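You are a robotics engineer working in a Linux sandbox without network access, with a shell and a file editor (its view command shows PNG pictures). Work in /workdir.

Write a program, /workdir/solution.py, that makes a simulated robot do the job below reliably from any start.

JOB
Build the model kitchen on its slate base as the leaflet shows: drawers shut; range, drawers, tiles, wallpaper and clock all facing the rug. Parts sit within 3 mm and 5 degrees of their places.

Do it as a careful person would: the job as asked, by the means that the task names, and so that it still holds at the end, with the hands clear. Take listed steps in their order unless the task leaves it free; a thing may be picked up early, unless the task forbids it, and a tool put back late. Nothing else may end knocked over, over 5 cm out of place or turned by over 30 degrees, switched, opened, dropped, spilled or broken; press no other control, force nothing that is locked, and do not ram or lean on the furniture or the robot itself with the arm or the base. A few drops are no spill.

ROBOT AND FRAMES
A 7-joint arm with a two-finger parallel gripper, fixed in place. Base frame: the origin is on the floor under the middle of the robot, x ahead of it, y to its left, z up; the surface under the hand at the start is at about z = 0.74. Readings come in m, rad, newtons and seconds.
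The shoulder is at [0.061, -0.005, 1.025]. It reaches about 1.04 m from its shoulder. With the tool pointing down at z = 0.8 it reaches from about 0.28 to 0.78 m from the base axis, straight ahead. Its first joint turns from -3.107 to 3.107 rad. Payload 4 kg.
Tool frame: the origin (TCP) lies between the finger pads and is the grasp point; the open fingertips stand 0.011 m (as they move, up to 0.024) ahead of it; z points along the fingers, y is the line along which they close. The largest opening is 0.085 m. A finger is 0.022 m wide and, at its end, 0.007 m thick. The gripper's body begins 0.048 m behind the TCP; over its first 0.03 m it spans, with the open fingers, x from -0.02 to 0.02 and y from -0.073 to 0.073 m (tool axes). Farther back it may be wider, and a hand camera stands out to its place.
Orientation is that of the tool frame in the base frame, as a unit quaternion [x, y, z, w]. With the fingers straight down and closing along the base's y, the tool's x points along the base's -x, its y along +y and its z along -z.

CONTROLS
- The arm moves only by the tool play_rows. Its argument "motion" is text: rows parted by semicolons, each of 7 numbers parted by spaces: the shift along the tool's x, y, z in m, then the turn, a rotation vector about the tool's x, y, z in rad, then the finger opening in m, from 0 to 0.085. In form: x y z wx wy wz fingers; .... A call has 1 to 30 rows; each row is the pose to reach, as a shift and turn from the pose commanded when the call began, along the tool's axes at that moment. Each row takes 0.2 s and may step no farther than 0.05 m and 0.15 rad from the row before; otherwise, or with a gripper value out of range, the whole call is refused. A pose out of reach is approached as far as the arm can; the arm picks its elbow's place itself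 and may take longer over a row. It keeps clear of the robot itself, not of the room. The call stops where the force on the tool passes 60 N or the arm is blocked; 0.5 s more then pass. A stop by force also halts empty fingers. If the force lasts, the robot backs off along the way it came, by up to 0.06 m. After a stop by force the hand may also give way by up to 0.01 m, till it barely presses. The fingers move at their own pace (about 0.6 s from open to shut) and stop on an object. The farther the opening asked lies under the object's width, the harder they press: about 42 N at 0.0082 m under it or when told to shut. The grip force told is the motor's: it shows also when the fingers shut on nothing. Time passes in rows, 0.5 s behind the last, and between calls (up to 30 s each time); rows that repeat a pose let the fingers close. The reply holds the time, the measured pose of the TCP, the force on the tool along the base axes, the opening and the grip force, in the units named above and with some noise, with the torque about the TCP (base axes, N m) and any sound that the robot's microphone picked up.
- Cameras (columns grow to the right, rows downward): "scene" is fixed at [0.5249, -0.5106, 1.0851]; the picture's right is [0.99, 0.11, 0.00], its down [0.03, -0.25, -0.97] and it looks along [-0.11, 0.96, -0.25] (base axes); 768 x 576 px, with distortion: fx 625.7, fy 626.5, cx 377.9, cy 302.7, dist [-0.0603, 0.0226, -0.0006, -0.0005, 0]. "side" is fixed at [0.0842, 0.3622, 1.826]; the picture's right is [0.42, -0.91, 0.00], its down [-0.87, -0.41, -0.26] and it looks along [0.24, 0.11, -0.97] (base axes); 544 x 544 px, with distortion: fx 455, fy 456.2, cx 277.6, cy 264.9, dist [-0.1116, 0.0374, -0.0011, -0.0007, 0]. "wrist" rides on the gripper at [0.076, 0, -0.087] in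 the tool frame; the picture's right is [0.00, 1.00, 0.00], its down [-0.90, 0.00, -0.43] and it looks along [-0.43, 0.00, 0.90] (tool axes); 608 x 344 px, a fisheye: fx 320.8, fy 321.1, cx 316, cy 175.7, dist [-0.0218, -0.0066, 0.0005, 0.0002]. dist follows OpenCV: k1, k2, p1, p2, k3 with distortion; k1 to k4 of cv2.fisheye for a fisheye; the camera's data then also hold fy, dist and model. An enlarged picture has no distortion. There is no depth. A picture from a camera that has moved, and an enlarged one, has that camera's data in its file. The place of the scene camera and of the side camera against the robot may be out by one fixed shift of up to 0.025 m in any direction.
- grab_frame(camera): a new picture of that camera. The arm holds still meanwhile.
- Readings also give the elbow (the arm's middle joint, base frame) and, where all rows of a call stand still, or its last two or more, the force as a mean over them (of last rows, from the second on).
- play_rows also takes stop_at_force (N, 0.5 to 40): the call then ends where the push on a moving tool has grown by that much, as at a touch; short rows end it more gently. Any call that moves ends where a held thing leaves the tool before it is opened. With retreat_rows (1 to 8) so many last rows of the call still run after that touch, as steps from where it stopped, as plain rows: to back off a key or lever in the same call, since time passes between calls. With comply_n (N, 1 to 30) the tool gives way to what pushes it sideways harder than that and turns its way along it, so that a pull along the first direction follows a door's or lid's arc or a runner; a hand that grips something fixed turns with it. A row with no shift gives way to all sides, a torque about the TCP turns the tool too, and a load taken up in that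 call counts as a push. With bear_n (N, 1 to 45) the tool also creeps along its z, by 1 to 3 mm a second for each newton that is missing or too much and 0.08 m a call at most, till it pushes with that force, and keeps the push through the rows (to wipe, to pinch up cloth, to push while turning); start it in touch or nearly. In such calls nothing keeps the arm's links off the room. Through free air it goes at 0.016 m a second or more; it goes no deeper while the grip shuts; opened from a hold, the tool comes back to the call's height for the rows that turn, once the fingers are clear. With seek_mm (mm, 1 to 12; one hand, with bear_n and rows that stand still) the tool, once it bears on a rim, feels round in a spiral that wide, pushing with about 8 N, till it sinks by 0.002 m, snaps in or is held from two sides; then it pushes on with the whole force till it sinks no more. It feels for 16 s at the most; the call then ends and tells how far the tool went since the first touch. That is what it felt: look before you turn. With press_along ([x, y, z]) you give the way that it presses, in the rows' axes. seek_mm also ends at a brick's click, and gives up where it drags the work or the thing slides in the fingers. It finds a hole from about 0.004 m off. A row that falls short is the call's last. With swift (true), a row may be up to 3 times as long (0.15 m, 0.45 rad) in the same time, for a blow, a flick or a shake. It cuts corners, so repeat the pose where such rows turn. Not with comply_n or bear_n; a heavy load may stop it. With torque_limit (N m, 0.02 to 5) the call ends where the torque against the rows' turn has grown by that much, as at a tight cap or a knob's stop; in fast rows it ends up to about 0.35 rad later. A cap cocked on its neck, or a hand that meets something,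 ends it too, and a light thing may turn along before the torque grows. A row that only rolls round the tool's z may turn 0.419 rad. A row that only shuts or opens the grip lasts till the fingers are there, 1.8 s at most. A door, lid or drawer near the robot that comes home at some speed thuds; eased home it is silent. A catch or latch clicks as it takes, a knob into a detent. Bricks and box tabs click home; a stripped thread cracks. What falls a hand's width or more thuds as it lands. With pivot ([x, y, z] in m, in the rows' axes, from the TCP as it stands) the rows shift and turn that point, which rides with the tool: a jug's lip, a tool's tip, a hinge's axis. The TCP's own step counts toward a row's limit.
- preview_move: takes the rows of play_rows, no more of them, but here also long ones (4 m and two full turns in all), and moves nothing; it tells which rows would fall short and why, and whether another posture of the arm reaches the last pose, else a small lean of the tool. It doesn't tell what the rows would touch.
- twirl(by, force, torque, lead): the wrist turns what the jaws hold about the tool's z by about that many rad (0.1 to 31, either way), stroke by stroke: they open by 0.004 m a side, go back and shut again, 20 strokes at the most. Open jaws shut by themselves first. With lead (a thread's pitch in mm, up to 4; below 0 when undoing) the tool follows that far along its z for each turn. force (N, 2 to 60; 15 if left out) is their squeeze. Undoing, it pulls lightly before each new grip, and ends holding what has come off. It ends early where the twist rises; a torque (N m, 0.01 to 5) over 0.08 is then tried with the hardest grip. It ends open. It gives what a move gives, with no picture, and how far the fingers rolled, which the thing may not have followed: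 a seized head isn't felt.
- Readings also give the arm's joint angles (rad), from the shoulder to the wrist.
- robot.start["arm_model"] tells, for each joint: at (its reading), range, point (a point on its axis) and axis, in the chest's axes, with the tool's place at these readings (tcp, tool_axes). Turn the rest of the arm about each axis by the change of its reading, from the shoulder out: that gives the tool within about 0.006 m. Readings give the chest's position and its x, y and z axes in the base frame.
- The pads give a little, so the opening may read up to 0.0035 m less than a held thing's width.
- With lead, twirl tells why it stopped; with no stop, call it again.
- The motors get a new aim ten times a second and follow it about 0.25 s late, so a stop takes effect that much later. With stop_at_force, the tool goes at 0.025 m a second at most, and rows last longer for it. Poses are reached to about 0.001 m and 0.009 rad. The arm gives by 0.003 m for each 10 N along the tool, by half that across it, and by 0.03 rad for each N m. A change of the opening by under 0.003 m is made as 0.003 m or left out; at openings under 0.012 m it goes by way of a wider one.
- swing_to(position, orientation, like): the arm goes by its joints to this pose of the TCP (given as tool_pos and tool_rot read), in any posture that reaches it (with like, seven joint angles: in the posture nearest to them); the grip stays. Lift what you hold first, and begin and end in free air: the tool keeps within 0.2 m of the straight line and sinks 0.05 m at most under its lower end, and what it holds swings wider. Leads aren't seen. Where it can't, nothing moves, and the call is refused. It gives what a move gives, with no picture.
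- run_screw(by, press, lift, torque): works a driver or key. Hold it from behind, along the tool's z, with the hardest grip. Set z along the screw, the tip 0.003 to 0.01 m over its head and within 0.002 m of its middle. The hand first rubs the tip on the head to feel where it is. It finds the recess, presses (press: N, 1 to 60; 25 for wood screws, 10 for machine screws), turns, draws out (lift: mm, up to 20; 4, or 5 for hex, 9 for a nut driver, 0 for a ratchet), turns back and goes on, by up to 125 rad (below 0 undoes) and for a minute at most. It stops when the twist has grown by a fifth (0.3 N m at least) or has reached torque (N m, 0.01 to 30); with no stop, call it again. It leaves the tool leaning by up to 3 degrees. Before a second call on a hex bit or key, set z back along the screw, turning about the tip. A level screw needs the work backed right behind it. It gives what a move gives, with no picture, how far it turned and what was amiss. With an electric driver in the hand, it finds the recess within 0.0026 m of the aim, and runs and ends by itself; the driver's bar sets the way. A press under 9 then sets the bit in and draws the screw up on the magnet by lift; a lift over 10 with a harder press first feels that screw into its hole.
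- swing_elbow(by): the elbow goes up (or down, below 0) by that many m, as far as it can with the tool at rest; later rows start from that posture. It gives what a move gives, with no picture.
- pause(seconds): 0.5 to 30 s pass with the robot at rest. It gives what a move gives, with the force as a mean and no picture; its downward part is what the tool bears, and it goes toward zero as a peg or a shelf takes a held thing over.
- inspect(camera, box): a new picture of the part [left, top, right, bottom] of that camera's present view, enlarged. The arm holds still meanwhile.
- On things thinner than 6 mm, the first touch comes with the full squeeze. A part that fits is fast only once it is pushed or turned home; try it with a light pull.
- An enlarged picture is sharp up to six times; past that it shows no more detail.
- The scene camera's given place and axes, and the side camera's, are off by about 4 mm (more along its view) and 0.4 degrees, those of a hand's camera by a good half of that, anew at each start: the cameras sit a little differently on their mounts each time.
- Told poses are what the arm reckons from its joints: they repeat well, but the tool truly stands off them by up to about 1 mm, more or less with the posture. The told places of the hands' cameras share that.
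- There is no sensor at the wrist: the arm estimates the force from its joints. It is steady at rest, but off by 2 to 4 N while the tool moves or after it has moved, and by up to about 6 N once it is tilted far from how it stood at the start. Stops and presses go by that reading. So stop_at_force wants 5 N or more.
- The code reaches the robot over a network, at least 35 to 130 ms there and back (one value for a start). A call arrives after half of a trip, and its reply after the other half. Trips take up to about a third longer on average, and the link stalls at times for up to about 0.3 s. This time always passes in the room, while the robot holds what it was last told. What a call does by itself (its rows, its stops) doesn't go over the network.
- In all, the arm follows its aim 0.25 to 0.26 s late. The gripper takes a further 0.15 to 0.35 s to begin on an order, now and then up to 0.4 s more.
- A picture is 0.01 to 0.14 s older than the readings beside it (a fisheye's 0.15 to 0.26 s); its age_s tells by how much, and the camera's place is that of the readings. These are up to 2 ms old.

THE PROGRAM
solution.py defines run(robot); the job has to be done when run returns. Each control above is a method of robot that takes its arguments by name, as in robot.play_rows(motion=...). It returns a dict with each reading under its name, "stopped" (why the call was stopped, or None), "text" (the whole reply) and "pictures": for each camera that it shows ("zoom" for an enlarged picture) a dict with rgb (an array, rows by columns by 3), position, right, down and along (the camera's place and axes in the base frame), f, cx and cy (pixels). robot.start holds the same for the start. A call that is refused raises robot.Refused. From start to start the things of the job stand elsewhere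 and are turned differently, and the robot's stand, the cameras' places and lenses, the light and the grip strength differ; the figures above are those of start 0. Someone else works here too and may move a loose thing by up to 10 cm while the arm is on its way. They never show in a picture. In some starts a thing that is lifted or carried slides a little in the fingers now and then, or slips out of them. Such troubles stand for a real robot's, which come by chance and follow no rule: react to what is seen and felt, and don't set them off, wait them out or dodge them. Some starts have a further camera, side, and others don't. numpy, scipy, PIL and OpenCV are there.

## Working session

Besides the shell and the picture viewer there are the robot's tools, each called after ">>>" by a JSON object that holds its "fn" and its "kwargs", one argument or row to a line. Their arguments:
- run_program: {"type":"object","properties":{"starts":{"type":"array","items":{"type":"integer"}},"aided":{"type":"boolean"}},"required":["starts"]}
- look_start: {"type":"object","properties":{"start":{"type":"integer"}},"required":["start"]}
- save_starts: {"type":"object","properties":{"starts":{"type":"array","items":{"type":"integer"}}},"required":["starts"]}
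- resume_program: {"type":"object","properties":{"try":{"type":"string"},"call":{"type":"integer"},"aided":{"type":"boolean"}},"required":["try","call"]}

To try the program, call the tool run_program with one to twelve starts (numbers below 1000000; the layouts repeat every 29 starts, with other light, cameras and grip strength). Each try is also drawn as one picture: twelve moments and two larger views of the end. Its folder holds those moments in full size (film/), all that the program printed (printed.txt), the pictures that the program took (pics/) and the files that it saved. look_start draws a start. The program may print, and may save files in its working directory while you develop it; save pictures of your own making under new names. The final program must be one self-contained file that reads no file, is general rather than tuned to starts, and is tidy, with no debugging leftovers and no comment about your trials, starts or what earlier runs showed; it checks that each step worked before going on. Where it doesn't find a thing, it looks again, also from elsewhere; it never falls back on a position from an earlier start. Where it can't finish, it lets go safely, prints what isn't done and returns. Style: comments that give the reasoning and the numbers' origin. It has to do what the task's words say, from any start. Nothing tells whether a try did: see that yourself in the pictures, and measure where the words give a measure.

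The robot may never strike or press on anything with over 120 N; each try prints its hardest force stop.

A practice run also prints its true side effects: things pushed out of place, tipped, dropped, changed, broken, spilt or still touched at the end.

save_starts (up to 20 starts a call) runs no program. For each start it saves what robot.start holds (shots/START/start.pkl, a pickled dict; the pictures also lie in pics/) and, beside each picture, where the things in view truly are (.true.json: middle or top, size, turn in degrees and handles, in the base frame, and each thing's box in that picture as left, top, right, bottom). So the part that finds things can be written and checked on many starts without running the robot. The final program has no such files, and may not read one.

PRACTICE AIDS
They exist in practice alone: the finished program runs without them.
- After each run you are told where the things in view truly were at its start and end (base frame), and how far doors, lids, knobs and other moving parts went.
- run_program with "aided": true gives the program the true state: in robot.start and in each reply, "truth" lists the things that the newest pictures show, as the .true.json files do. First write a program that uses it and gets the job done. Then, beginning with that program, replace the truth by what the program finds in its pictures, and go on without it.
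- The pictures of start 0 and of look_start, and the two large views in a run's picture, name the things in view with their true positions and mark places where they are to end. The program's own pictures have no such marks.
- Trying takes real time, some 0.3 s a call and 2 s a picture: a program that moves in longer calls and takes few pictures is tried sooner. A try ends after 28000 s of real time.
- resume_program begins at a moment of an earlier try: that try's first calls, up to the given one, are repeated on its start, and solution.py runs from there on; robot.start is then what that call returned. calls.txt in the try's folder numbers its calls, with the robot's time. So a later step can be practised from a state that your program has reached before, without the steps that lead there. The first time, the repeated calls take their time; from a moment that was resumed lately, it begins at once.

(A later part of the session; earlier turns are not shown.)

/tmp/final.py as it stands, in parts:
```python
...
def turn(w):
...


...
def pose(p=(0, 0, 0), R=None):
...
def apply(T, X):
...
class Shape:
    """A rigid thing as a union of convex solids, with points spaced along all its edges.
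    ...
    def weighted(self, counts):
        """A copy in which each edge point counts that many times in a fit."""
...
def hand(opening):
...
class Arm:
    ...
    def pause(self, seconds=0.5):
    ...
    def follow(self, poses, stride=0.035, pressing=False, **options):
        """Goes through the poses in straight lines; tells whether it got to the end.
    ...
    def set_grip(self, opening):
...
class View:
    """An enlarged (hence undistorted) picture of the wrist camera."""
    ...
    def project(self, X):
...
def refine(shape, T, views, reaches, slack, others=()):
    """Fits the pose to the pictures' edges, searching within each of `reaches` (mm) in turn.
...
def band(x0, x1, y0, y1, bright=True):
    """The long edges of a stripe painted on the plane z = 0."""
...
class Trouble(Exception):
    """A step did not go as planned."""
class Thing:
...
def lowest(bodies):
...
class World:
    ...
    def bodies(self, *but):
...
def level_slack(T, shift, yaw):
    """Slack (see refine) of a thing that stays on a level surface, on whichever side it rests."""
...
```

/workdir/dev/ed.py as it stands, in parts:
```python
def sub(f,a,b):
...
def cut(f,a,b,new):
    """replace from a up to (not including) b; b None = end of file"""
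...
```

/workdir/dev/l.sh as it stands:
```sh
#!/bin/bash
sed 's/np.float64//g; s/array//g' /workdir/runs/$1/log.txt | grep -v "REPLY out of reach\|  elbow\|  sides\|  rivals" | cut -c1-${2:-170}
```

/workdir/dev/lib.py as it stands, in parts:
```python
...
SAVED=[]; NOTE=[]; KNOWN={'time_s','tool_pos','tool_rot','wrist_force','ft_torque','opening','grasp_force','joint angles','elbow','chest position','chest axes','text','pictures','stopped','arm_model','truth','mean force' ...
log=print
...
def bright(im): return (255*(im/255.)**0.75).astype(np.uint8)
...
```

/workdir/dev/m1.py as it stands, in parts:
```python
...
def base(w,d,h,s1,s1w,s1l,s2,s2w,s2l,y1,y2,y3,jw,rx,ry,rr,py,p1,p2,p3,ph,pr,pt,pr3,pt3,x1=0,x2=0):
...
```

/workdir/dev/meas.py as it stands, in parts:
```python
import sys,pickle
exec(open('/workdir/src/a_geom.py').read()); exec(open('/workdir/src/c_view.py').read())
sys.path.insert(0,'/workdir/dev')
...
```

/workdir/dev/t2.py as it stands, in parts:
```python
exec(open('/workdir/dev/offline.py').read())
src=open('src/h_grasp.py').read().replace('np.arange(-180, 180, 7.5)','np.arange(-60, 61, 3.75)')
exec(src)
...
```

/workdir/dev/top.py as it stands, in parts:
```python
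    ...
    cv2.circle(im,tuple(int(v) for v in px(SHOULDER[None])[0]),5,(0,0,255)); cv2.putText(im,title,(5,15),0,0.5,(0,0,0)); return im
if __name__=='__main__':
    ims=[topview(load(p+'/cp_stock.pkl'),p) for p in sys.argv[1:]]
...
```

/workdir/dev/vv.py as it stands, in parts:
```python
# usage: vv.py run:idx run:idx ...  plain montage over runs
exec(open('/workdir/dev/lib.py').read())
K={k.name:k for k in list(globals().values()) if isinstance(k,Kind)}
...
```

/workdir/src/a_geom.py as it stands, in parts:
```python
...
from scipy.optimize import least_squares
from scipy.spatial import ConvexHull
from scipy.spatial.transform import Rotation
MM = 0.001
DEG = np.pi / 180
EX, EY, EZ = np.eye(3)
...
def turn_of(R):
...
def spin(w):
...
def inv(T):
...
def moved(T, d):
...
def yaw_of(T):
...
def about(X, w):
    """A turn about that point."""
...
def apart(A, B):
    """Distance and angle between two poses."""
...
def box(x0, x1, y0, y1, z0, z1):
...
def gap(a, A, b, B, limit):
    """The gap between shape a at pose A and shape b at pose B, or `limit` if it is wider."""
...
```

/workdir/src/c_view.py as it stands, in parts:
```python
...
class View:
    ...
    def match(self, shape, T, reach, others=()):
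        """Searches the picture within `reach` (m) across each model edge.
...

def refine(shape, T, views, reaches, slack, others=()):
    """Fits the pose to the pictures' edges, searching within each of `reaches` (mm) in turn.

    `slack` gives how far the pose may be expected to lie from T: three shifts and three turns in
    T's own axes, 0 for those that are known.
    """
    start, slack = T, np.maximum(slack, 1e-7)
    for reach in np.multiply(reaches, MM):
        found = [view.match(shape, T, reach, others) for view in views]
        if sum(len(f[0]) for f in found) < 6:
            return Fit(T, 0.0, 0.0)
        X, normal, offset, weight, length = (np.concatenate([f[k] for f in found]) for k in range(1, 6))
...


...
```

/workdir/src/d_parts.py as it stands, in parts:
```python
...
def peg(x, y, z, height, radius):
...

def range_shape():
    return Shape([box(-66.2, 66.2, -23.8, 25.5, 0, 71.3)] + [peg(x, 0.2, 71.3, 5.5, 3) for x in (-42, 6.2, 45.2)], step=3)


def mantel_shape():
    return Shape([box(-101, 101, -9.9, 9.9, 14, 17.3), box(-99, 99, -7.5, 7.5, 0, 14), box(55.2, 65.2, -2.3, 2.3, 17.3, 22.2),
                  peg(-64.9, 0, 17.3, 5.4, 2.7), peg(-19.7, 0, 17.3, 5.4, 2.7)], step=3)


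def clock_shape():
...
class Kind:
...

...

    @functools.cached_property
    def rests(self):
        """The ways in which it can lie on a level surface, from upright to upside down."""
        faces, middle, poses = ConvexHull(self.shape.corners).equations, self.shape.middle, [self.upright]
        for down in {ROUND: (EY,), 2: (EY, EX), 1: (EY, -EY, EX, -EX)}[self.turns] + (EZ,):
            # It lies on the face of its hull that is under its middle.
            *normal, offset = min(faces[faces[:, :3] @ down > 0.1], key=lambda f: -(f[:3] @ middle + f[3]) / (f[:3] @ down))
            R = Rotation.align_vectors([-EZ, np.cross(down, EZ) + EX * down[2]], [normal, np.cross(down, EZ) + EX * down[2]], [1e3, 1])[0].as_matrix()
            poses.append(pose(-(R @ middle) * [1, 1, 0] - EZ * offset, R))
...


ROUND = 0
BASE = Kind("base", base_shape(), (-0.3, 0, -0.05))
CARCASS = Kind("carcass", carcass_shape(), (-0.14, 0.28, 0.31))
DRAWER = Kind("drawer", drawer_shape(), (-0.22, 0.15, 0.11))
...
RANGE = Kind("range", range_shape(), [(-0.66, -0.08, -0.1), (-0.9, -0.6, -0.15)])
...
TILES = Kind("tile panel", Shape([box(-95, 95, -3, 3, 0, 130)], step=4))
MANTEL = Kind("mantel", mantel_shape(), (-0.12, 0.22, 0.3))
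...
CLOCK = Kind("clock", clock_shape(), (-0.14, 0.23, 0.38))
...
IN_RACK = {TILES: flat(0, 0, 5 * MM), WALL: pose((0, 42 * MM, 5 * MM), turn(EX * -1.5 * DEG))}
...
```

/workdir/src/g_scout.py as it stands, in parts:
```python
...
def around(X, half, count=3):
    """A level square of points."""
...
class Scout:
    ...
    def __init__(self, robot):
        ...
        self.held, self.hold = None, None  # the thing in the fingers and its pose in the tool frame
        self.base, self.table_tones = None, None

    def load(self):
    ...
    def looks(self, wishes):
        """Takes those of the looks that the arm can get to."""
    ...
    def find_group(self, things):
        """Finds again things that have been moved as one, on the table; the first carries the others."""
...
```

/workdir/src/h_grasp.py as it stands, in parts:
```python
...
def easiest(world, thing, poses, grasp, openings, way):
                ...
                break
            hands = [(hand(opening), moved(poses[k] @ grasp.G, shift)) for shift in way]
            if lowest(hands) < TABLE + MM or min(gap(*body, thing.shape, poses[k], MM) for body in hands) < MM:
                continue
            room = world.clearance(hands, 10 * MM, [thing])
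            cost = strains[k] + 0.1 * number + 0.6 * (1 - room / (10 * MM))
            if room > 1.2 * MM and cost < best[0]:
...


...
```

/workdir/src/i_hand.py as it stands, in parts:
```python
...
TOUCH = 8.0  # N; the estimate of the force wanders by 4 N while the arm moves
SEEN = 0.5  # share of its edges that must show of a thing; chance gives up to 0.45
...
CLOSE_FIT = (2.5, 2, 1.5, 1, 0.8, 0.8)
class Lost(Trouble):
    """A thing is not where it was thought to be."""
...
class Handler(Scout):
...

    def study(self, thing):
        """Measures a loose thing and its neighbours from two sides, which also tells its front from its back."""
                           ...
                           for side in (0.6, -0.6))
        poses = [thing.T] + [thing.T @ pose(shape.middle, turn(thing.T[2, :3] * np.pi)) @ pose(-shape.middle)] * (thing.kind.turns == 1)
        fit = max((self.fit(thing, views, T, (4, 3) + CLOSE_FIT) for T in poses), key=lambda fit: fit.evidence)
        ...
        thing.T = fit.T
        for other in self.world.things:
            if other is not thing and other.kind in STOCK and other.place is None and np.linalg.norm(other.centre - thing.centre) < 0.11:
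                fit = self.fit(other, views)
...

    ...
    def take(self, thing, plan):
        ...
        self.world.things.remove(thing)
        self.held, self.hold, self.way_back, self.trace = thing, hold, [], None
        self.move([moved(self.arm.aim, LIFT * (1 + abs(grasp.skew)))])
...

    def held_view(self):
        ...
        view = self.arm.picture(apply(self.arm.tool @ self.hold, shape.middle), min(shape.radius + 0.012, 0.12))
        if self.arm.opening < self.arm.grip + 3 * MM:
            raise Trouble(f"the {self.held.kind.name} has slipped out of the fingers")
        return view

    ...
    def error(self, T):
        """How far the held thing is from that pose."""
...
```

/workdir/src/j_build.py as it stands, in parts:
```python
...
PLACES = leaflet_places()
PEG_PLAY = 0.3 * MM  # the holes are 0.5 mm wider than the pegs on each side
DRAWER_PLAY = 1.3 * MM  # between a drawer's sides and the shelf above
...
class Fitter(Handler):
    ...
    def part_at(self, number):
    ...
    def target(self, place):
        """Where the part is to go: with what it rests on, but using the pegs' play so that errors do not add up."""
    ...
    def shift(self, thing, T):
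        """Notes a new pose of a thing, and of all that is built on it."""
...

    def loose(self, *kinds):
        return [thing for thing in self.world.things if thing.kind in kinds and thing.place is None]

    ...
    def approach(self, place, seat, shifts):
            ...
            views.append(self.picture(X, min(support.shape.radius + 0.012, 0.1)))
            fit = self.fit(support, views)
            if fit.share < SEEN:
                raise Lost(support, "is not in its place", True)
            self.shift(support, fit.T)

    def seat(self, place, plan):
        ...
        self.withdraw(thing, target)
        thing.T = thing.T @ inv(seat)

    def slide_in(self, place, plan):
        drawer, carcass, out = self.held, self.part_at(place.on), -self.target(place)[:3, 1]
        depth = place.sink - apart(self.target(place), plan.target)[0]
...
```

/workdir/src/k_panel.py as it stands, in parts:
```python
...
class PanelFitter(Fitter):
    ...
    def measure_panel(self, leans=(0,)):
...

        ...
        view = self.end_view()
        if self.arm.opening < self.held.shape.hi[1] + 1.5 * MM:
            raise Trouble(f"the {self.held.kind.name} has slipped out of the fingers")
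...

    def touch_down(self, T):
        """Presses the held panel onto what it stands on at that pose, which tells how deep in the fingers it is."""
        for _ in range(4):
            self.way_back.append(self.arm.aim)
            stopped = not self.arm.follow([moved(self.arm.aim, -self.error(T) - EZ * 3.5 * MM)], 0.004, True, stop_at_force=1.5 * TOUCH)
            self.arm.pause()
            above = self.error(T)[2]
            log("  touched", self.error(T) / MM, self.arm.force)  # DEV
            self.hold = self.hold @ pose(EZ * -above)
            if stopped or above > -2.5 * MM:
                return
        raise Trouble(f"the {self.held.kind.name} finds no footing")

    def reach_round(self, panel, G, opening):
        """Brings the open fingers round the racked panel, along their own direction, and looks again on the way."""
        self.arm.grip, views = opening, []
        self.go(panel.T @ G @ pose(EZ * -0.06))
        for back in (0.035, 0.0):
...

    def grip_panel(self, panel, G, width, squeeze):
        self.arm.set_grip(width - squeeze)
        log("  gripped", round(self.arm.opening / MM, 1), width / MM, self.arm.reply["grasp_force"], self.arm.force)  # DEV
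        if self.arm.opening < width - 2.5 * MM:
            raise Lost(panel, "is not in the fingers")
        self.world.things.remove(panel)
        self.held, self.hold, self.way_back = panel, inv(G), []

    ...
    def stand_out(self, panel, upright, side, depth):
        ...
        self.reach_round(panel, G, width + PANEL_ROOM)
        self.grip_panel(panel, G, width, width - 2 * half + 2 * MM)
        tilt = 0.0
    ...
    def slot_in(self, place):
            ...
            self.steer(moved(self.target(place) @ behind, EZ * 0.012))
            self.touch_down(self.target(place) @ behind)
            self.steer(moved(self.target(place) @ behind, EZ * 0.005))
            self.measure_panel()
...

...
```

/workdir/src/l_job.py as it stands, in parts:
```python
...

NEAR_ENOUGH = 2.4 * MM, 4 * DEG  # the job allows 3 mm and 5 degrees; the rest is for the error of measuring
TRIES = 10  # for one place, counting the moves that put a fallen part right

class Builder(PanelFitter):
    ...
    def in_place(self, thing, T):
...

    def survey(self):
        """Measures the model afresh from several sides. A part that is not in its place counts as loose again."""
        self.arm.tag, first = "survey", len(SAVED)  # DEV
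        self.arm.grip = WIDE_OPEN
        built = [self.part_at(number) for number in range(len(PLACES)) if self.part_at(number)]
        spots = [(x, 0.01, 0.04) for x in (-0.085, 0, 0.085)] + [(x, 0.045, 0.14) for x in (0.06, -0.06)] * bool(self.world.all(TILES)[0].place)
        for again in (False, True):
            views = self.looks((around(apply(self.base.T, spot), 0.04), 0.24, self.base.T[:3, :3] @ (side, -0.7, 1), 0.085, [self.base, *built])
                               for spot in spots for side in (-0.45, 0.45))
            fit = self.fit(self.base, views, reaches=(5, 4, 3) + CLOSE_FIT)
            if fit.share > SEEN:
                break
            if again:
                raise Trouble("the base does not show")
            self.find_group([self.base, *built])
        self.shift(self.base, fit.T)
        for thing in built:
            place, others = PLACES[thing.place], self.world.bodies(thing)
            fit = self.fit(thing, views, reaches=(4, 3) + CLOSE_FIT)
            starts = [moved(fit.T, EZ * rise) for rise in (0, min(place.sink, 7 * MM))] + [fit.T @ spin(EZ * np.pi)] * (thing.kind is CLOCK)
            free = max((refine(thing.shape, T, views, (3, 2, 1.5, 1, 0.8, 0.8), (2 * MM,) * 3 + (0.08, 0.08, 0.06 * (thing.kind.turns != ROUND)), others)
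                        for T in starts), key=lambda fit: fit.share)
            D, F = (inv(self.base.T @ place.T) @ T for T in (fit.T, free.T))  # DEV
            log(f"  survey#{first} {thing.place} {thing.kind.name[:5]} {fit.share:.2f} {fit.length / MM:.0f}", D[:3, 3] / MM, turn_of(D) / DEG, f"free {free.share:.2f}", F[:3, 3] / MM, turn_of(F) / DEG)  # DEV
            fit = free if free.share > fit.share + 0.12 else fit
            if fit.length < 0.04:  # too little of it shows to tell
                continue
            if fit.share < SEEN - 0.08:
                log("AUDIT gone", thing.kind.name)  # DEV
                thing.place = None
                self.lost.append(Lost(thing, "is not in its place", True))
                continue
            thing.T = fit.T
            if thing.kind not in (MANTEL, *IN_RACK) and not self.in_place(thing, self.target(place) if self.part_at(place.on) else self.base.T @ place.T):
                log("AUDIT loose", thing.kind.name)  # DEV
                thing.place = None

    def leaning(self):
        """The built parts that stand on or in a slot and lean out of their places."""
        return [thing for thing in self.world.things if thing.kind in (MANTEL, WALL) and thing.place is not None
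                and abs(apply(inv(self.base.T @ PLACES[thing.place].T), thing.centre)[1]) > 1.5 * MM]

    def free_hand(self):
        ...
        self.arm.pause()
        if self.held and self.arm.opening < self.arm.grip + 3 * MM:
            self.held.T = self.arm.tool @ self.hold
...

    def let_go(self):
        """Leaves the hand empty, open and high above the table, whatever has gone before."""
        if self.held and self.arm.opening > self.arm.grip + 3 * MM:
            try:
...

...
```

View /workdir/view/a.png

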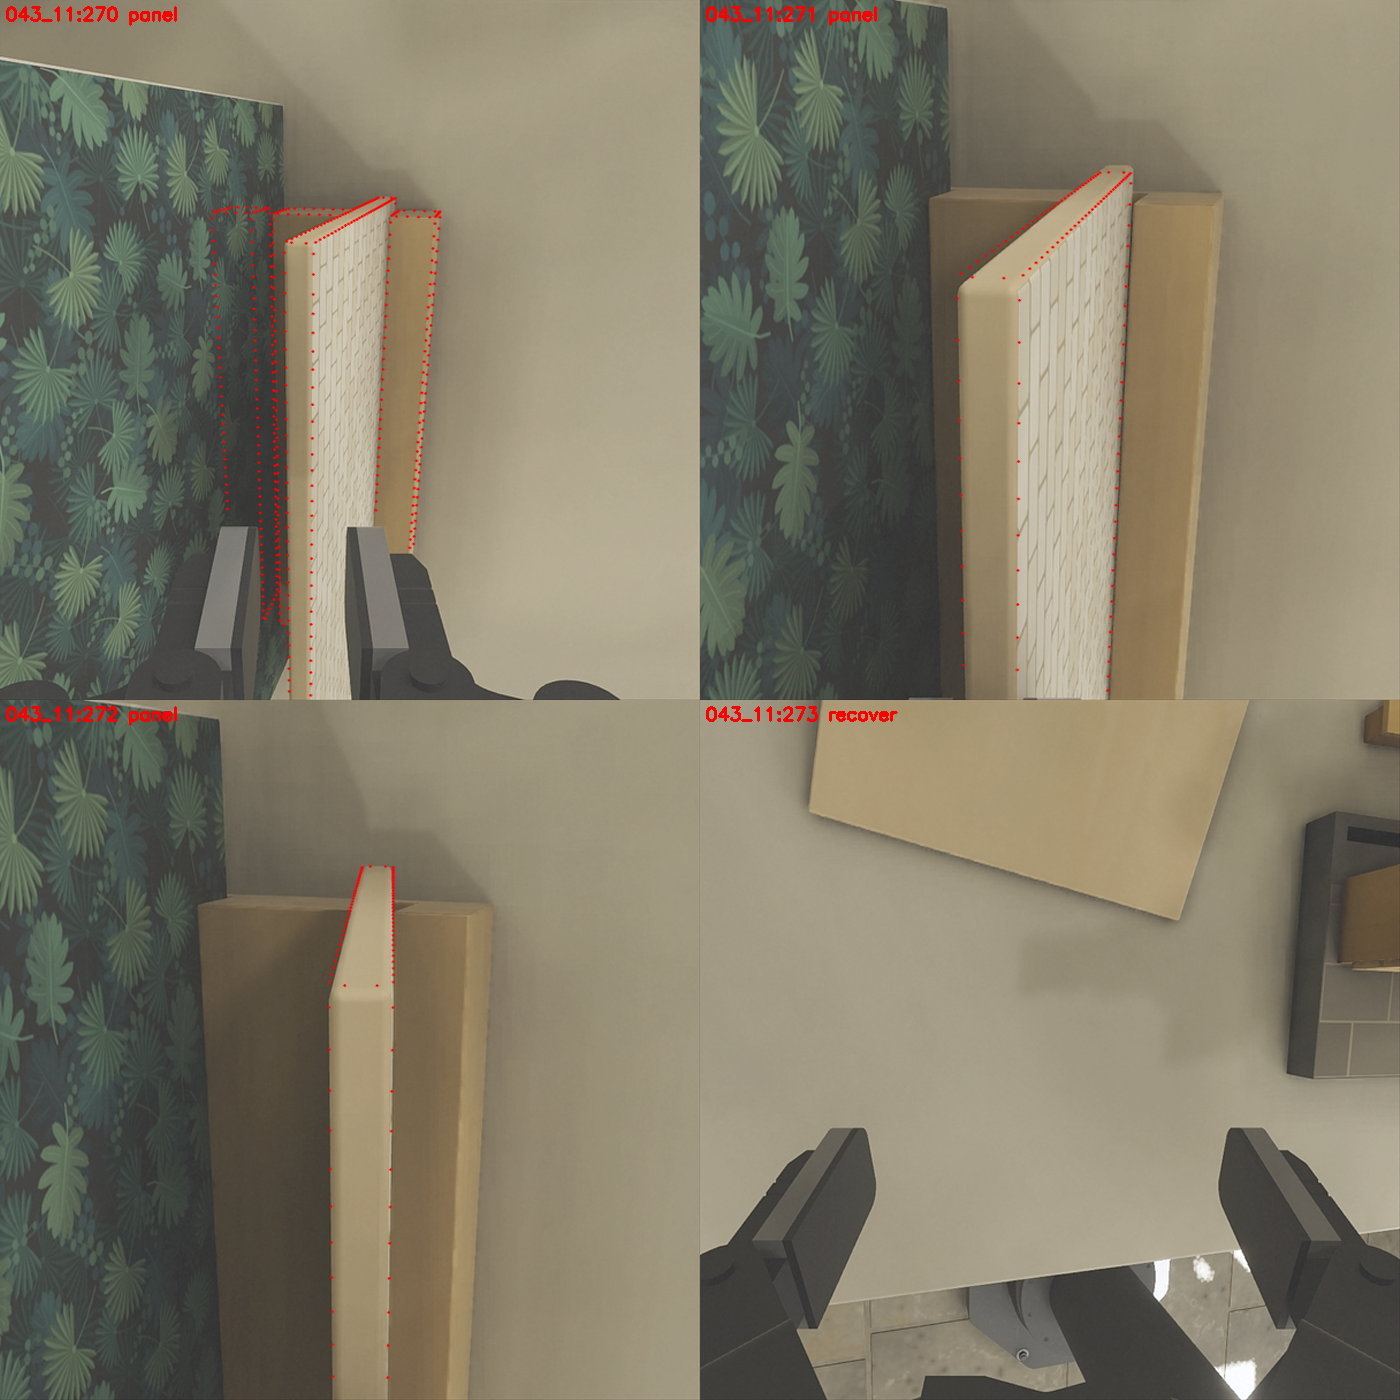

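```bash
cd /workdir; dev/l.sh 043_start8 | sed -n '/=== 10/,/BUILT 10/p' | grep -v "fit#.*\(lid\|nut\|hinge\|mantel\)" | cut -c1-130 | head -32; python3 dev/vv.py f 043_8:323 043_8:324 043_11:150 043_10:436
```

```text
[1696] === 10 range
[1715]   fit#319 range 0.65 1196 [ 0.34  0.52 -0.  ] -0.3 
[1715]   fit#319 range 0.60 1199 [ 0.37  0.52 -0.  ] -0.3 
[1715] plan range 0.17 [ 0.    0.15 65.93] [ 0.  0. -1.] 0.0707 0.0627
[1720]   fit#320 range 0.71 474 [-0.4   0.01  0.  ] 0.1 
[1720]   fit#320 range 0.71 474 [-0.4   0.01  0.  ] 0.1 
[1723]   fit#321 range 0.71 458 [ 0.29 -0.21  0.  ] -0.0 
[1723]   fit#321 range 0.68 932 [ 0.16 -0.12  0.  ] -0.0 
[1726]   fit#322 range 0.64 340 [ 0.19 -0.12 -0.  ] -0.1 
[1726]   fit#322 range 0.66 1272 [0.04 0.   0.  ] -0.1 
[1728]   gripped 50.9 50.7 19.6 [ 0.88 -1.01  0.27]
[1729]   fit#323 range 0.62 340 [-0.1  -0.46 -0.  ] -0.1 
[1730]   low way (28, (0.049))
[1740]   held#324 0.21
[1740] TROUBLE the range does not show in the fingers
[1744] let down range
[1744]   low way (35, (0.088))
[1757]   REPLY stopped in row 9 the force on the tool changed by as much as was asked; the commanded pose now lies on the row's li
[1757]   short stopped in row 9: the force on the tool changed by as much as was asked; the commanded pose now lies on the row's l
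[1760] TROUBLE the range has been let down as it hung
[1799] hunt#329 range 0.79 -> 0.53 [-293.73 -100.92   16.4 ] up [-0. -0.  1.]
[1815] hunt#332 range 0.50 -> 0.48 [-293.93 -100.69   16.4 ] up [0. 0. 1.]
[1834] hunt#335 range 0.44 -> 0.30 [-296.65 -101.95   12.7 ] up [-0.02  0.97  0.24]
[1834] === 10 range
[1850]   fit#339 range 0.67 1209 [0.06 0.37 0.  ] 0.0 
[1850]   fit#339 range 0.62 1212 [0.06 0.35 0.  ] 0.0 
[1850] plan range 0.1 [ 0.    0.15 65.93] [ 0.  0. -1.] 0.0707 0.0627
[1854]   fit#340 range 0.77 474 [ 0.06 -0.06  0.  ] 0.1 
[1854]   fit#340 range 0.77 474 [ 0.06 -0.06  0.  ] 0.1 
[1856]   fit#341 range 0.68 461 [ 0.29 -0.14  0.  ] -0.0 
[1856]   fit#341 range 0.71 935 [ 0.13 -0.03  0.  ] -0.0 
[1860]   fit#342 range 0.65 344 [-0.09 -0.07 -0.  ] -0.0 
```

View /workdir/view/a.png

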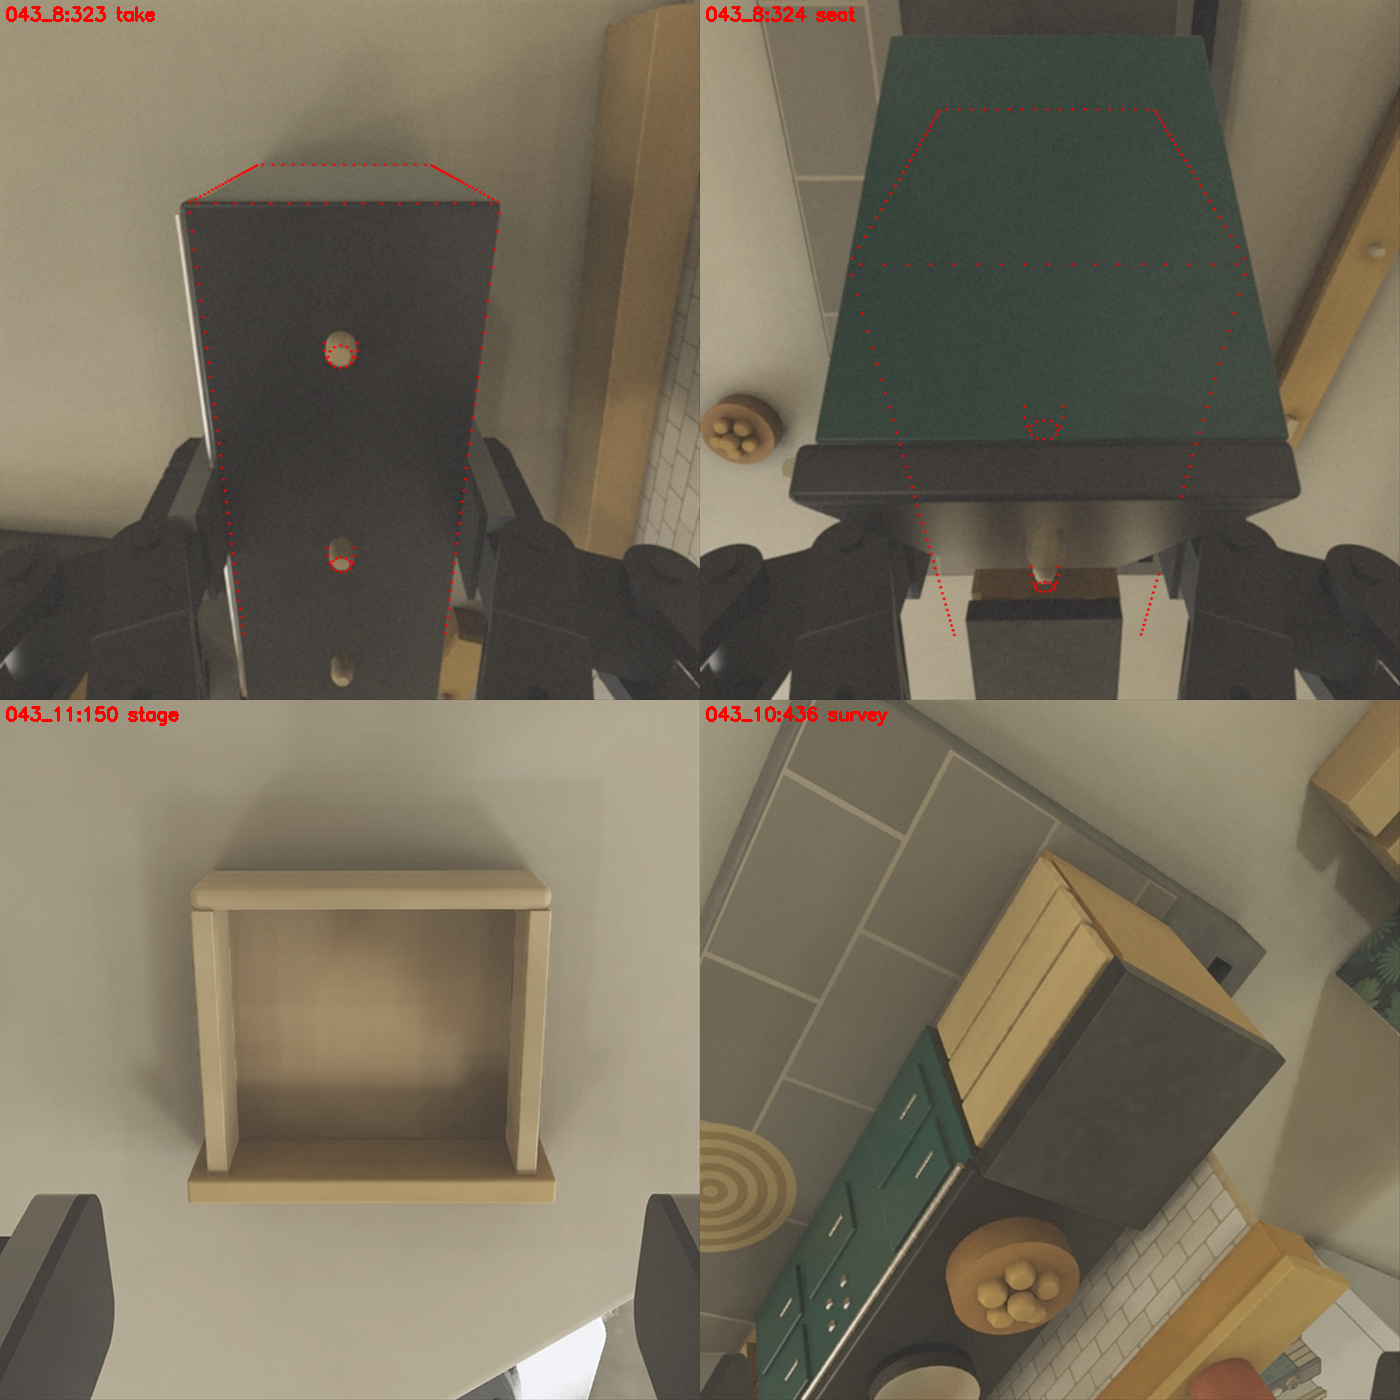

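```bash
cd /workdir; for s in 0 8 10 11; do grep -h gripped runs/043_start$s/log.txt | awk '{printf "%s/%s ", int($4), int($5)}'; echo; done; cat > dev/rect.py <<'E'
exec(open('/workdir/dev/lib.py').read())
def rect(v,T,o,a,b,ua,ub,s=8):
    A,B=np.meshgrid(np.arange(ua[0],ua[1],1/s),np.arange(ub[1],ub[0],-1/s))
    X=apply(T,(np.array(o)+A[...,None]*a+B[...,None]*b)*MM); u=v.project(X).astype(np.float32)
    im=bright(bright(cv2.remap(v.rgb[...,::-1],u,None,cv2.INTER_CUBIC))).copy()
    for k in range(int(np.ceil(ua[0]/10))*10,ua[1],10): x=int((k-ua[0])*s); cv2.line(im,(x,0),(x,8),(0,0,255)); cv2.putText(im,str(k),(x-10,20),0,.4,(0,0,255))
    for k in range(int(np.ceil(ub[0]/10))*10,ub[1],10): y=int((ub[1]-k)*s); cv2.line(im,(0,y),(8,y),(0,0,255)); cv2.putText(im,str(k),(10,y+4),0,.4,(0,0,255))
    return im
if __name__=='__main__':
    L=pickle.load(open('runs/043_start0/log.pkl','rb')); P=L['pics']; V=lambda i: View(P[i]['pic'],L['M'],P[i]['opening'])
    T=L['B']@PLACES[10].T
    ims=[rect(V(i),T,(0,-23.8,0),EX,EZ,(-72,72),(-4,80),5) for i in (250,251)]+[rect(V(i),T,(0,0,71.3),EX,EY,(-72,72),(-42,42),5) for i in (250,251)]
    cv2.imwrite('view/a.png',np.vstack([np.hstack(ims[:2]),np.hstack(ims[2:])]))
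E
python3 dev/rect.py
```

```text
58/41 58/34 54/35 54/41 54/41 47/41 54/34 47/41 54/34 47/41 54/33 50/34 57/34 50/34 34/41 31/41 31/33 31/41 31/41 
58/18 58/19 54/19 54/18 54/19 54/22 54/18 54/18 54/18 54/18 54/22 54/18 54/18 54/18 54/19 47/18 54/18 57/19 57/18 50/19 50/18 34/22 31/18 31/22 31/22 
58/31 58/33 58/39 54/39 54/34 54/32 54/31 54/33 54/32 54/39 54/33 54/39 54/40 54/39 54/39 47/32 54/32 57/34 57/35 50/34 34/38 31/39 31/39 7/37 6/38 19/28 19/27 18/33 28/38 
58/16 58/16 54/17 54/18 54/17 54/17 54/20 54/16 54/18 54/16 57/18 57/17 57/16 50/18 34/20 31/17 31/20 7/6 
```

View /workdir/view/a.png

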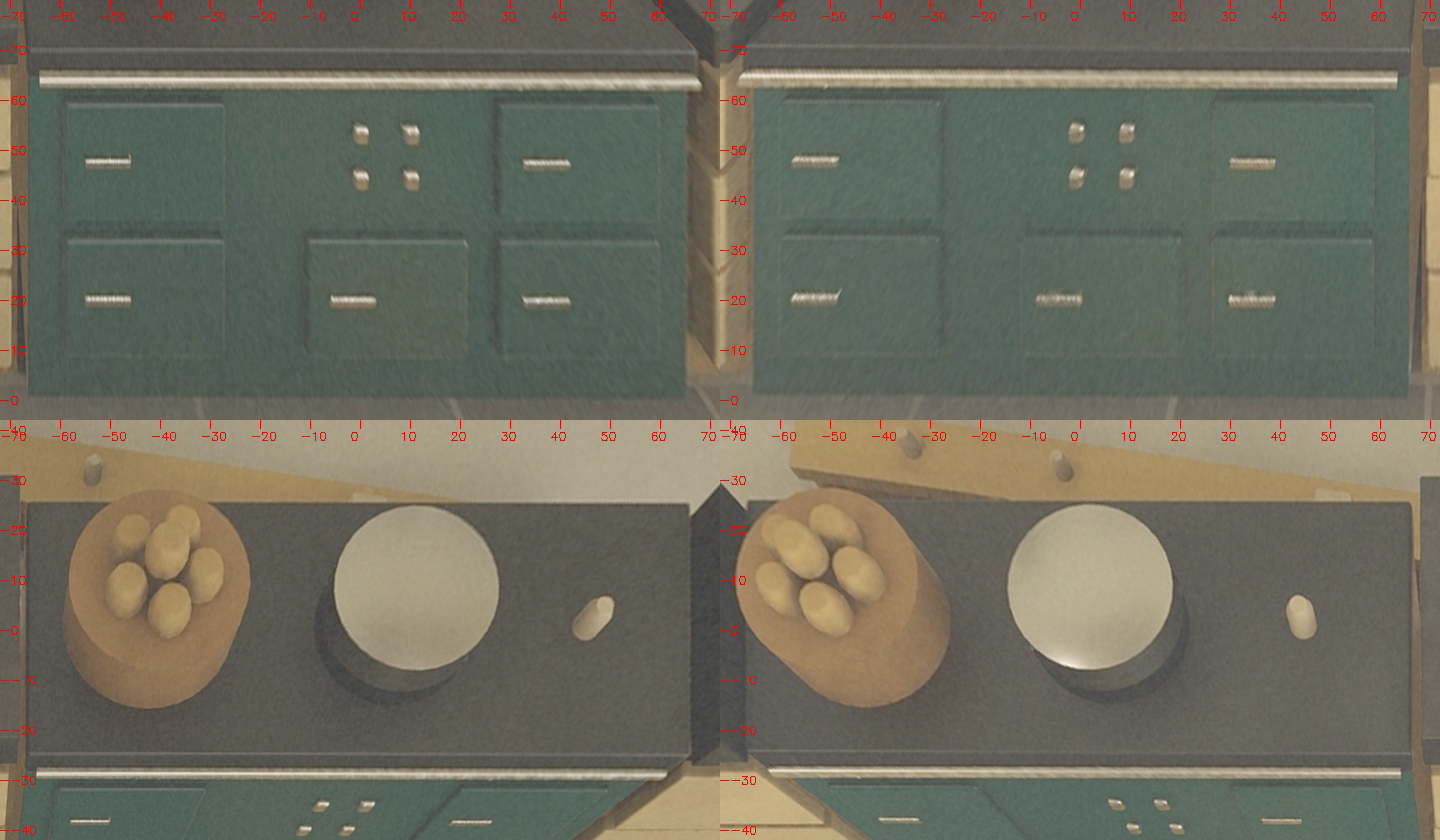

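```bash
cd /workdir; cat > /tmp/q.py <<'E'
exec(open('/workdir/dev/lib.py').read())
sets=[]
for r,idx in (('043_start0',range(248,254)),('043_start0',range(266,272)),('043_start10',range(436,442))):
    L=pickle.load(open(f'runs/{r}/log.pkl','rb')); P=L['pics']; sets.append(([View(P[i]['pic'],L['M'],P[i]['opening']) for i in idx],L['B']@PLACES[10].T))
def handles(y,dz,h,dx=0):
    F=pose((0,y,0),turn(EX*np.pi/2))
    return [(*apply(F,(a,b)),-EY) for x,z in ((-51.7,47.7),(-51.7,20),(-2.8,20),(35.8,47.7),(35.8,20)) for a,b,_ in band(x+dx-4.6,x+dx+4.6,z+dz-h,z+dz+h)]
out=[]
for y in np.arange(-27,-23.7,0.5):
  for dz in np.arange(0,6,0.5):
    s=Shape([box(-66,66,-22,25,0,71)],handles(y,dz,1.2)); s=s.weighted(1*s.bright.any(1))
    out.append((np.mean([refine(s,T,V,(0.8,),(0.3*MM,0.2*MM,0,0,0,0)).share for V,T in sets]),y,dz))
print(np.round(sorted(out)[::-1][:6],2))
E
python3 /tmp/q.py
```

```text
[[  0.79 -25.     2.  ]
 [  0.79 -25.5    2.5 ]
 [  0.79 -25.     2.5 ]
 [  0.79 -25.5    3.  ]
 [  0.78 -25.     1.5 ]
 [  0.78 -25.5    2.  ]]
```

```bash
cd /workdir; cat > /tmp/e.py <<'E'
exec(open('/workdir/dev/ed.py').read())
# range handles, telling edges
cut('d_parts.py','def range_shape():','def mantel_shape','''def range_shape():
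    """A block with three pegs on top; five bright handles stand off its front."""
    front = pose((0, -25.2, 0), turn(EX * np.pi / 2))
    handles = [band(x - 4.6, x + 4.6, z - 1.2, z + 1.2) for x, z in ((-51.7, 50), (35.8, 50), (-51.7, 22.3), (-2.8, 22.3), (35.8, 22.3))]
    return Shape([box(-66.2, 66.2, -23.8, 25.5, 0, 71.3)] + [peg(x, 0.2, 71.3, 5.5, 3) for x in (-42, 6.2, 45.2)],
                 [(*apply(front, (a, b)), -EY) for a, b, _ in sum(handles, [])], 3)


''')
sub('d_parts.py','''    @functools.cached_property
    def rests(self):''','''    @functools.cached_property
    def marks(self):
        """The edges that tell its front from its back: those that a half turn does not bring onto others."""
        p = self.shape.p
        return self.shape.weighted(1 * (cKDTree(p * [-1, -1, 1]).query(p)[0] > 2.6 * MM))

    @functools.cached_property
    def rests(self):''')
sub('a_geom.py','import ConvexHull','import ConvexHull, cKDTree')
# riders
sub('c_view.py','def refine(shape, T, views, reaches, slack, others=()):','def refine(shape, T, views, reaches, slack, others=(), riders=()):')
sub('c_view.py',"""T's own axes, 0 for those that are known.
""","""T's own axes, 0 for those that are known. `riders` are further shapes, with their poses in T's frame.
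""")
sub('c_view.py','''        found = [view.match(shape, T, reach, others) for view in views]
''','''        parts = [(shape, T)] + [(rider, T @ D) for rider, D in riders]
        found = [view.match(*part, reach, [*others, *parts[:k], *parts[k + 1:]]) for k, part in enumerate(parts) for view in views]
''')
cut('i_hand.py','''        poses = [thing.T] + [thing.T @ pose(shape.middle, turn(thing.T[2, :3] * np.pi))''','''        for other in self.world.things:
            if other is not thing and''','''        poses = [thing.T] + [about(thing.centre, EZ * np.pi) @ thing.T] * (thing.kind.turns == 1)
        fits = [self.fit(thing, views, T, (4, 3) + CLOSE_FIT) for T in poses]
        fit = max(fits, key=lambda fit: self.marked(thing, fit.T, views) + fit.share)
        if fit.share < SEEN:
            raise Lost(thing, "has been moved")
        thing.T = fit.T
''')
sub('i_hand.py','''    def study(self, thing):''','''    def marked(self, thing, T, views):
        """The share of the thing's front and back marks that show as they should at that pose."""
        share = refine(thing.kind.marks, T, views, (0.8,), level_slack(T, 0.2 * MM, 0), self.world.bodies(thing)).share
        log(f"  marks {share:.2f}") if thing.kind.turns == 1 else None  # DEV
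        return share

    def study(self, thing):''')
# holding
sub('g_scout.py','''        self.base, self.table_tones = None, None
''','''        self.width = 0.0  # of the held thing between the pads
        self.base, self.table_tones = None, None

    def holding(self):
        """Empty fingers go on to the opening that was asked for."""
        return bool(self.held) and self.arm.opening > (self.arm.grip + self.width) / 2
''')
sub('i_hand.py','self.held, self.hold, self.way_back, self.trace = thing, hold, [], None','self.held, self.hold, self.width, self.way_back, self.trace = thing, hold, grasp.width, [], None')
sub('i_hand.py','''        if self.arm.opening < self.arm.grip + 3 * MM:
            raise Trouble(f"the {self.held''','''        if not self.holding():
            raise Trouble(f"the {self.held''')
sub('k_panel.py','if self.arm.opening < self.held.shape.hi[1] + 1.5 * MM:','if not self.holding():')
sub('k_panel.py','self.held, self.hold, self.way_back = panel, inv(G), []','self.held, self.hold, self.width, self.way_back = panel, inv(G), 2 * panel.shape.hi[1], []')
sub('l_job.py','if self.held and self.arm.opening < self.arm.grip + 3 * MM:','if self.held and not self.holding():')
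sub('l_job.py','if self.held and self.arm.opening > self.arm.grip + 3 * MM:','if self.holding():')
sub('k_panel.py','width - 2 * half + 2 * MM)','width - 2 * half + 3 * MM)')
sub('k_panel.py','''        self.arm.set_grip(width - squeeze)
''','''        self.arm.set_grip(width - squeeze)
        self.arm.pause()
''')
cut('k_panel.py','    def touch_down(self, T):','    def reach_round','''    def touch_down(self, T):
        """Presses the held panel onto what it stands on at that pose, which tells how deep in the fingers it is.

        Returns whether the arm was held up; in a weak grip the panel may slide up the fingers instead.
        """
        for _ in range(4):
            self.way_back.append(self.arm.aim)
            stopped = not self.arm.follow([moved(self.arm.aim, -self.error(T) - EZ * 3.5 * MM)], 0.004, True, stop_at_force=1.5 * TOUCH)
            self.arm.pause()
            above = self.error(T)[2]
            log("  touched", self.error(T) / MM, self.arm.force)  # DEV
            self.hold = self.hold @ pose(EZ * -above)
            if stopped or above > -2.5 * MM:
                return True
        return False

''')
sub('k_panel.py','''            self.touch_down(self.target(place) @ behind)
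''','''            if not self.touch_down(self.target(place) @ behind):
                raise Trouble(f"the {self.held.kind.name} finds no footing")
''')
# closed hand in plans
sub('h_grasp.py','''            hands = [(hand(opening), moved(poses[k] @ grasp.G, shift)) for shift in way]
            if lowest(hands) < TABLE + MM or min(gap(*body, thing.shape, poses[k], MM) for body in hands) < MM:
                continue
''','''            hands = [(hand(opening), moved(poses[k] @ grasp.G, shift)) for shift in way]
            if lowest(hands) < TABLE + MM or min(gap(*body, thing.shape, poses[k], MM) for body in hands) < MM:
                continue
            hands.append((hand(grasp.width), hands[0][1]))
''')
# approach
sub('j_build.py','''            fit = self.fit(support, views)
            if fit.share < SEEN:
                raise Lost(support, "is not in its place", True)
            self.shift(support, fit.T)
''','''            # The range's dark top hardly shows against the slate, so there the model is measured as a whole.
            anchor, fit = (self.base, self.fit_model(views)) if support.kind is RANGE else (support, self.fit(support, views))
            if fit.share < SEEN:
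                raise Lost(anchor, "is not in its place", True)
            self.shift(anchor, fit.T)
''')
sub('j_build.py','''    def loose(self, *kinds):''','''    def built(self):
        return [self.part_at(number) for number in range(len(PLACES)) if self.part_at(number)]

    def fit_model(self, views):
        built = self.built()
        riders = [(thing.shape, inv(self.base.T) @ thing.T) for thing in built if thing.kind not in (DRAWER, CARCASS)]
        others = self.world.bodies(self.base, *(thing for thing in built if thing.kind not in (DRAWER, CARCASS)))
        fit = refine(BASE.shape, self.base.T, views, CLOSE_FIT, level_slack(self.base.T, 2 * MM, 0.01), others, riders)
        log(f"  model#{len(SAVED) - 1} {fit.share:.2f} {fit.length / MM:.0f}", (fit.T[:3, 3] - self.base.T[:3, 3]) / MM, f"{yaw_of(fit.T @ inv(self.base.T)) / DEG:.1f}")  # DEV
        return fit

    def loose(self, *kinds):''')
sub('j_build.py','''        thing.T = thing.T @ inv(seat)
''','''        thing.T = thing.T @ inv(seat)
        if apart(thing.T, self.target(place))[0] > NEAR_ENOUGH[0]:
            raise Lost(thing, "stands beside its place", True)
''')
sub('l_job.py','''NEAR_ENOUGH = 2.4 * MM, 4 * DEG  # the job allows 3 mm and 5 degrees; the rest is for the error of measuring
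''','')
sub('j_build.py','PEG_PLAY =','''NEAR_ENOUGH = 2.4 * MM, 4 * DEG  # the job allows 3 mm and 5 degrees; the rest is for the error of measuring
PEG_PLAY =''')
cut('l_job.py','    def survey(self):','    def leaning(self):','''    def survey(self):
        """Measures the model afresh from several sides. A part that is not in its place counts as loose again."""
        self.arm.tag = "survey"  # DEV
        self.arm.grip, built = WIDE_OPEN, self.built()
        spots = [(x, 0.01, 0.04) for x in (-0.085, 0, 0.085)] + [(x, 0.045, 0.14) for x in (0.06, -0.06)] * (not self.loose(TILES))
        for again in (False, True):
            views = self.looks((around(apply(self.base.T, spot), 0.04), 0.24, self.base.T[:3, :3] @ (side, -0.7, 1), 0.085, [self.base, *built])
                               for spot in spots for side in (-0.45, 0.45))
            fit = self.fit(self.base, views, reaches=(5, 4, 3) + CLOSE_FIT)
            if fit.share > SEEN:
                break
            if again:
                raise Trouble("the base does not show")
            self.find_group([self.base, *built])
        self.shift(self.base, fit.T)
        for thing in built:
            if thing.kind in (MANTEL, *IN_RACK):  # these can lean, and take along what is on them
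                fit = self.fit(thing, views, reaches=(5, 4, 3) + CLOSE_FIT)
                if fit.share > SEEN and fit.length > 0.4:
                    self.shift(thing, fit.T)
        for thing in built[::-1]:
            # What carries a part that is in its place is in its own too, and is mostly hidden.
            if not any(PLACES[other.place].on == thing.place for other in self.built()):
                self.audit(thing, views)

    def audit(self, thing, views):
        """Keeps a part as built unless the pictures clearly show it elsewhere, or nowhere."""
        place, others, turning = PLACES[thing.place], self.world.bodies(thing), thing.kind.turns != ROUND
        home = refine(thing.shape, thing.T, views, (1.5, 1, 0.8, 0.8), (0.5 * MM,) * 3 + (0.01, 0.01, 0.01 * turning), others)
        fits = [self.fit(thing, views, reaches=(6, 4, 3) + CLOSE_FIT)]
        if thing.kind is CLOCK:
            fits += [self.fit(thing, views, thing.T @ spin(EZ * np.pi))]
        if thing.kind is not DRAWER:  # it may stand on its peg
            fits += [refine(thing.shape, moved(thing.T, EZ * place.sink), views, (3,) + CLOSE_FIT, (2 * MM,) * 3 + (0.08, 0.08, 0.06 * turning), others)]
        best = max(fits, key=lambda fit: fit.share)
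        D, F = (inv(self.base.T @ place.T) @ T for T in (home.T, best.T))  # DEV
        log(f"  audit {thing.place} {thing.kind.name[:5]} {home.share:.2f} {home.length / MM:.0f}", D[:3, 3] / MM, turn_of(D) / DEG, f"best {best.share:.2f}", F[:3, 3] / MM, turn_of(F) / DEG)  # DEV
        if home.length < 0.1 or home.share > max(best.share - 0.15, 0.35):
            return
        if best.share < SEEN:
            log("AUDIT gone", thing.kind.name)  # DEV
            thing.place = None
            self.lost.append(Lost(thing, "is not in its place", True))
        elif not self.in_place(Thing(thing.kind, best.T), self.target(place)):
            log("AUDIT loose", thing.kind.name)  # DEV
            thing.T, thing.place = best.T, None

''')
E
python3 /tmp/e.py; cat >> dev/head.py <<'E'
_log=log; TROUBLES=[0]
def log(*a):
    _log(*a); TROUBLES[0]+=bool(a) and a[0]=='TROUBLE'
    if ROBOT and a and (a[0]=='TROUBLE' or str(a[0]).startswith('hunt')) and (ROBOT[0].arm.reply['time_s']>LIMIT[0] or TROUBLES[0]>LIMIT[1] or 'nowhere' in str(a[1:])): raise SystemError('dev abort')
LIMIT=[4500,12]
E
cat > /tmp/q.py <<'E'
exec(open('/workdir/dev/lib.py').read())
K={k.name:k for k in list(globals().values()) if isinstance(k,Kind)}
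for k in (RANGE,MANTEL,DRAWER,CARCASS,CLOCK): print(k.name,len(k.marks.p),len(k.shape.p))
for r in ('043_start0','043_start10','042_start12'):
    L=pickle.load(open(f'runs/{r}/log.pkl','rb')); P=L['pics']; out=[]
    for i,l in enumerate(P):
        if l['tag']=='study' and 'fits' in l and K[l['fits'][0][0]].turns==1 and len(l['fits'])>1 and l['fits'][1][0]==l['fits'][0][0]:
            k=K[l['fits'][0][0]]; V=[View(P[j]['pic'],L['M'],P[j]['opening']) for j in (i-1,i)]
            out.append(k.name[:3]+'/'.join(f"{refine(k.marks,T,V,(0.8,),level_slack(T,0.2*MM,0)).share:.2f}" for _,T in l['fits'][:2]))
    print(' '.join(out))
E
python3 /tmp/q.py
```

```text
range 118 528
mantel 64 586
drawer 56 348
carcass 264 680
clock 0 444
car0.91/0.27 car0.93/0.29 dra0.86/0.23 dra0.82/0.27 dra0.80/0.25 dra0.87/0.22 dra0.81/0.24 dra0.83/0.25 dra0.81/0.19 dra0.84/0.28 dra0.60/0.23 ran0.83/0.24 car0.35/0.38
car0.91/0.14 car0.66/0.15 car0.91/0.16 dra0.82/0.16 dra0.79/0.17 dra0.79/0.16 dra0.77/0.16 dra0.80/0.18 dra0.80/0.18 dra0.82/0.15 dra0.89/0.15 dra0.86/0.16 dra0.76/0.15 dra0.82/0.12 dra0.78/0.17 dra0.83/0.14 dra0.82/0.13 ran0.83/0.13 man0.78/0.10 clo0.00/0.00 car0.19/0.24 dra0.34/0.22 dra0.35/0.22 dra0.36/0.29 dra0.32/0.25 dra0.38/0.28 dra0.41/0.35 dra0.36/0.26 dra0.36/0.22 dra0.41/0.27 dra0.37/0.27
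car0.92/0.18 car0.93/0.14 dra0.81/0.11 dra0.89/0.09 dra0.82/0.11 dra0.86/0.12 dra0.83/0.09 dra0.82/0.14 dra0.83/0.17 dra0.83/0.10 ran0.82/0.09 man0.58/0.06 man0.55/0.06
```

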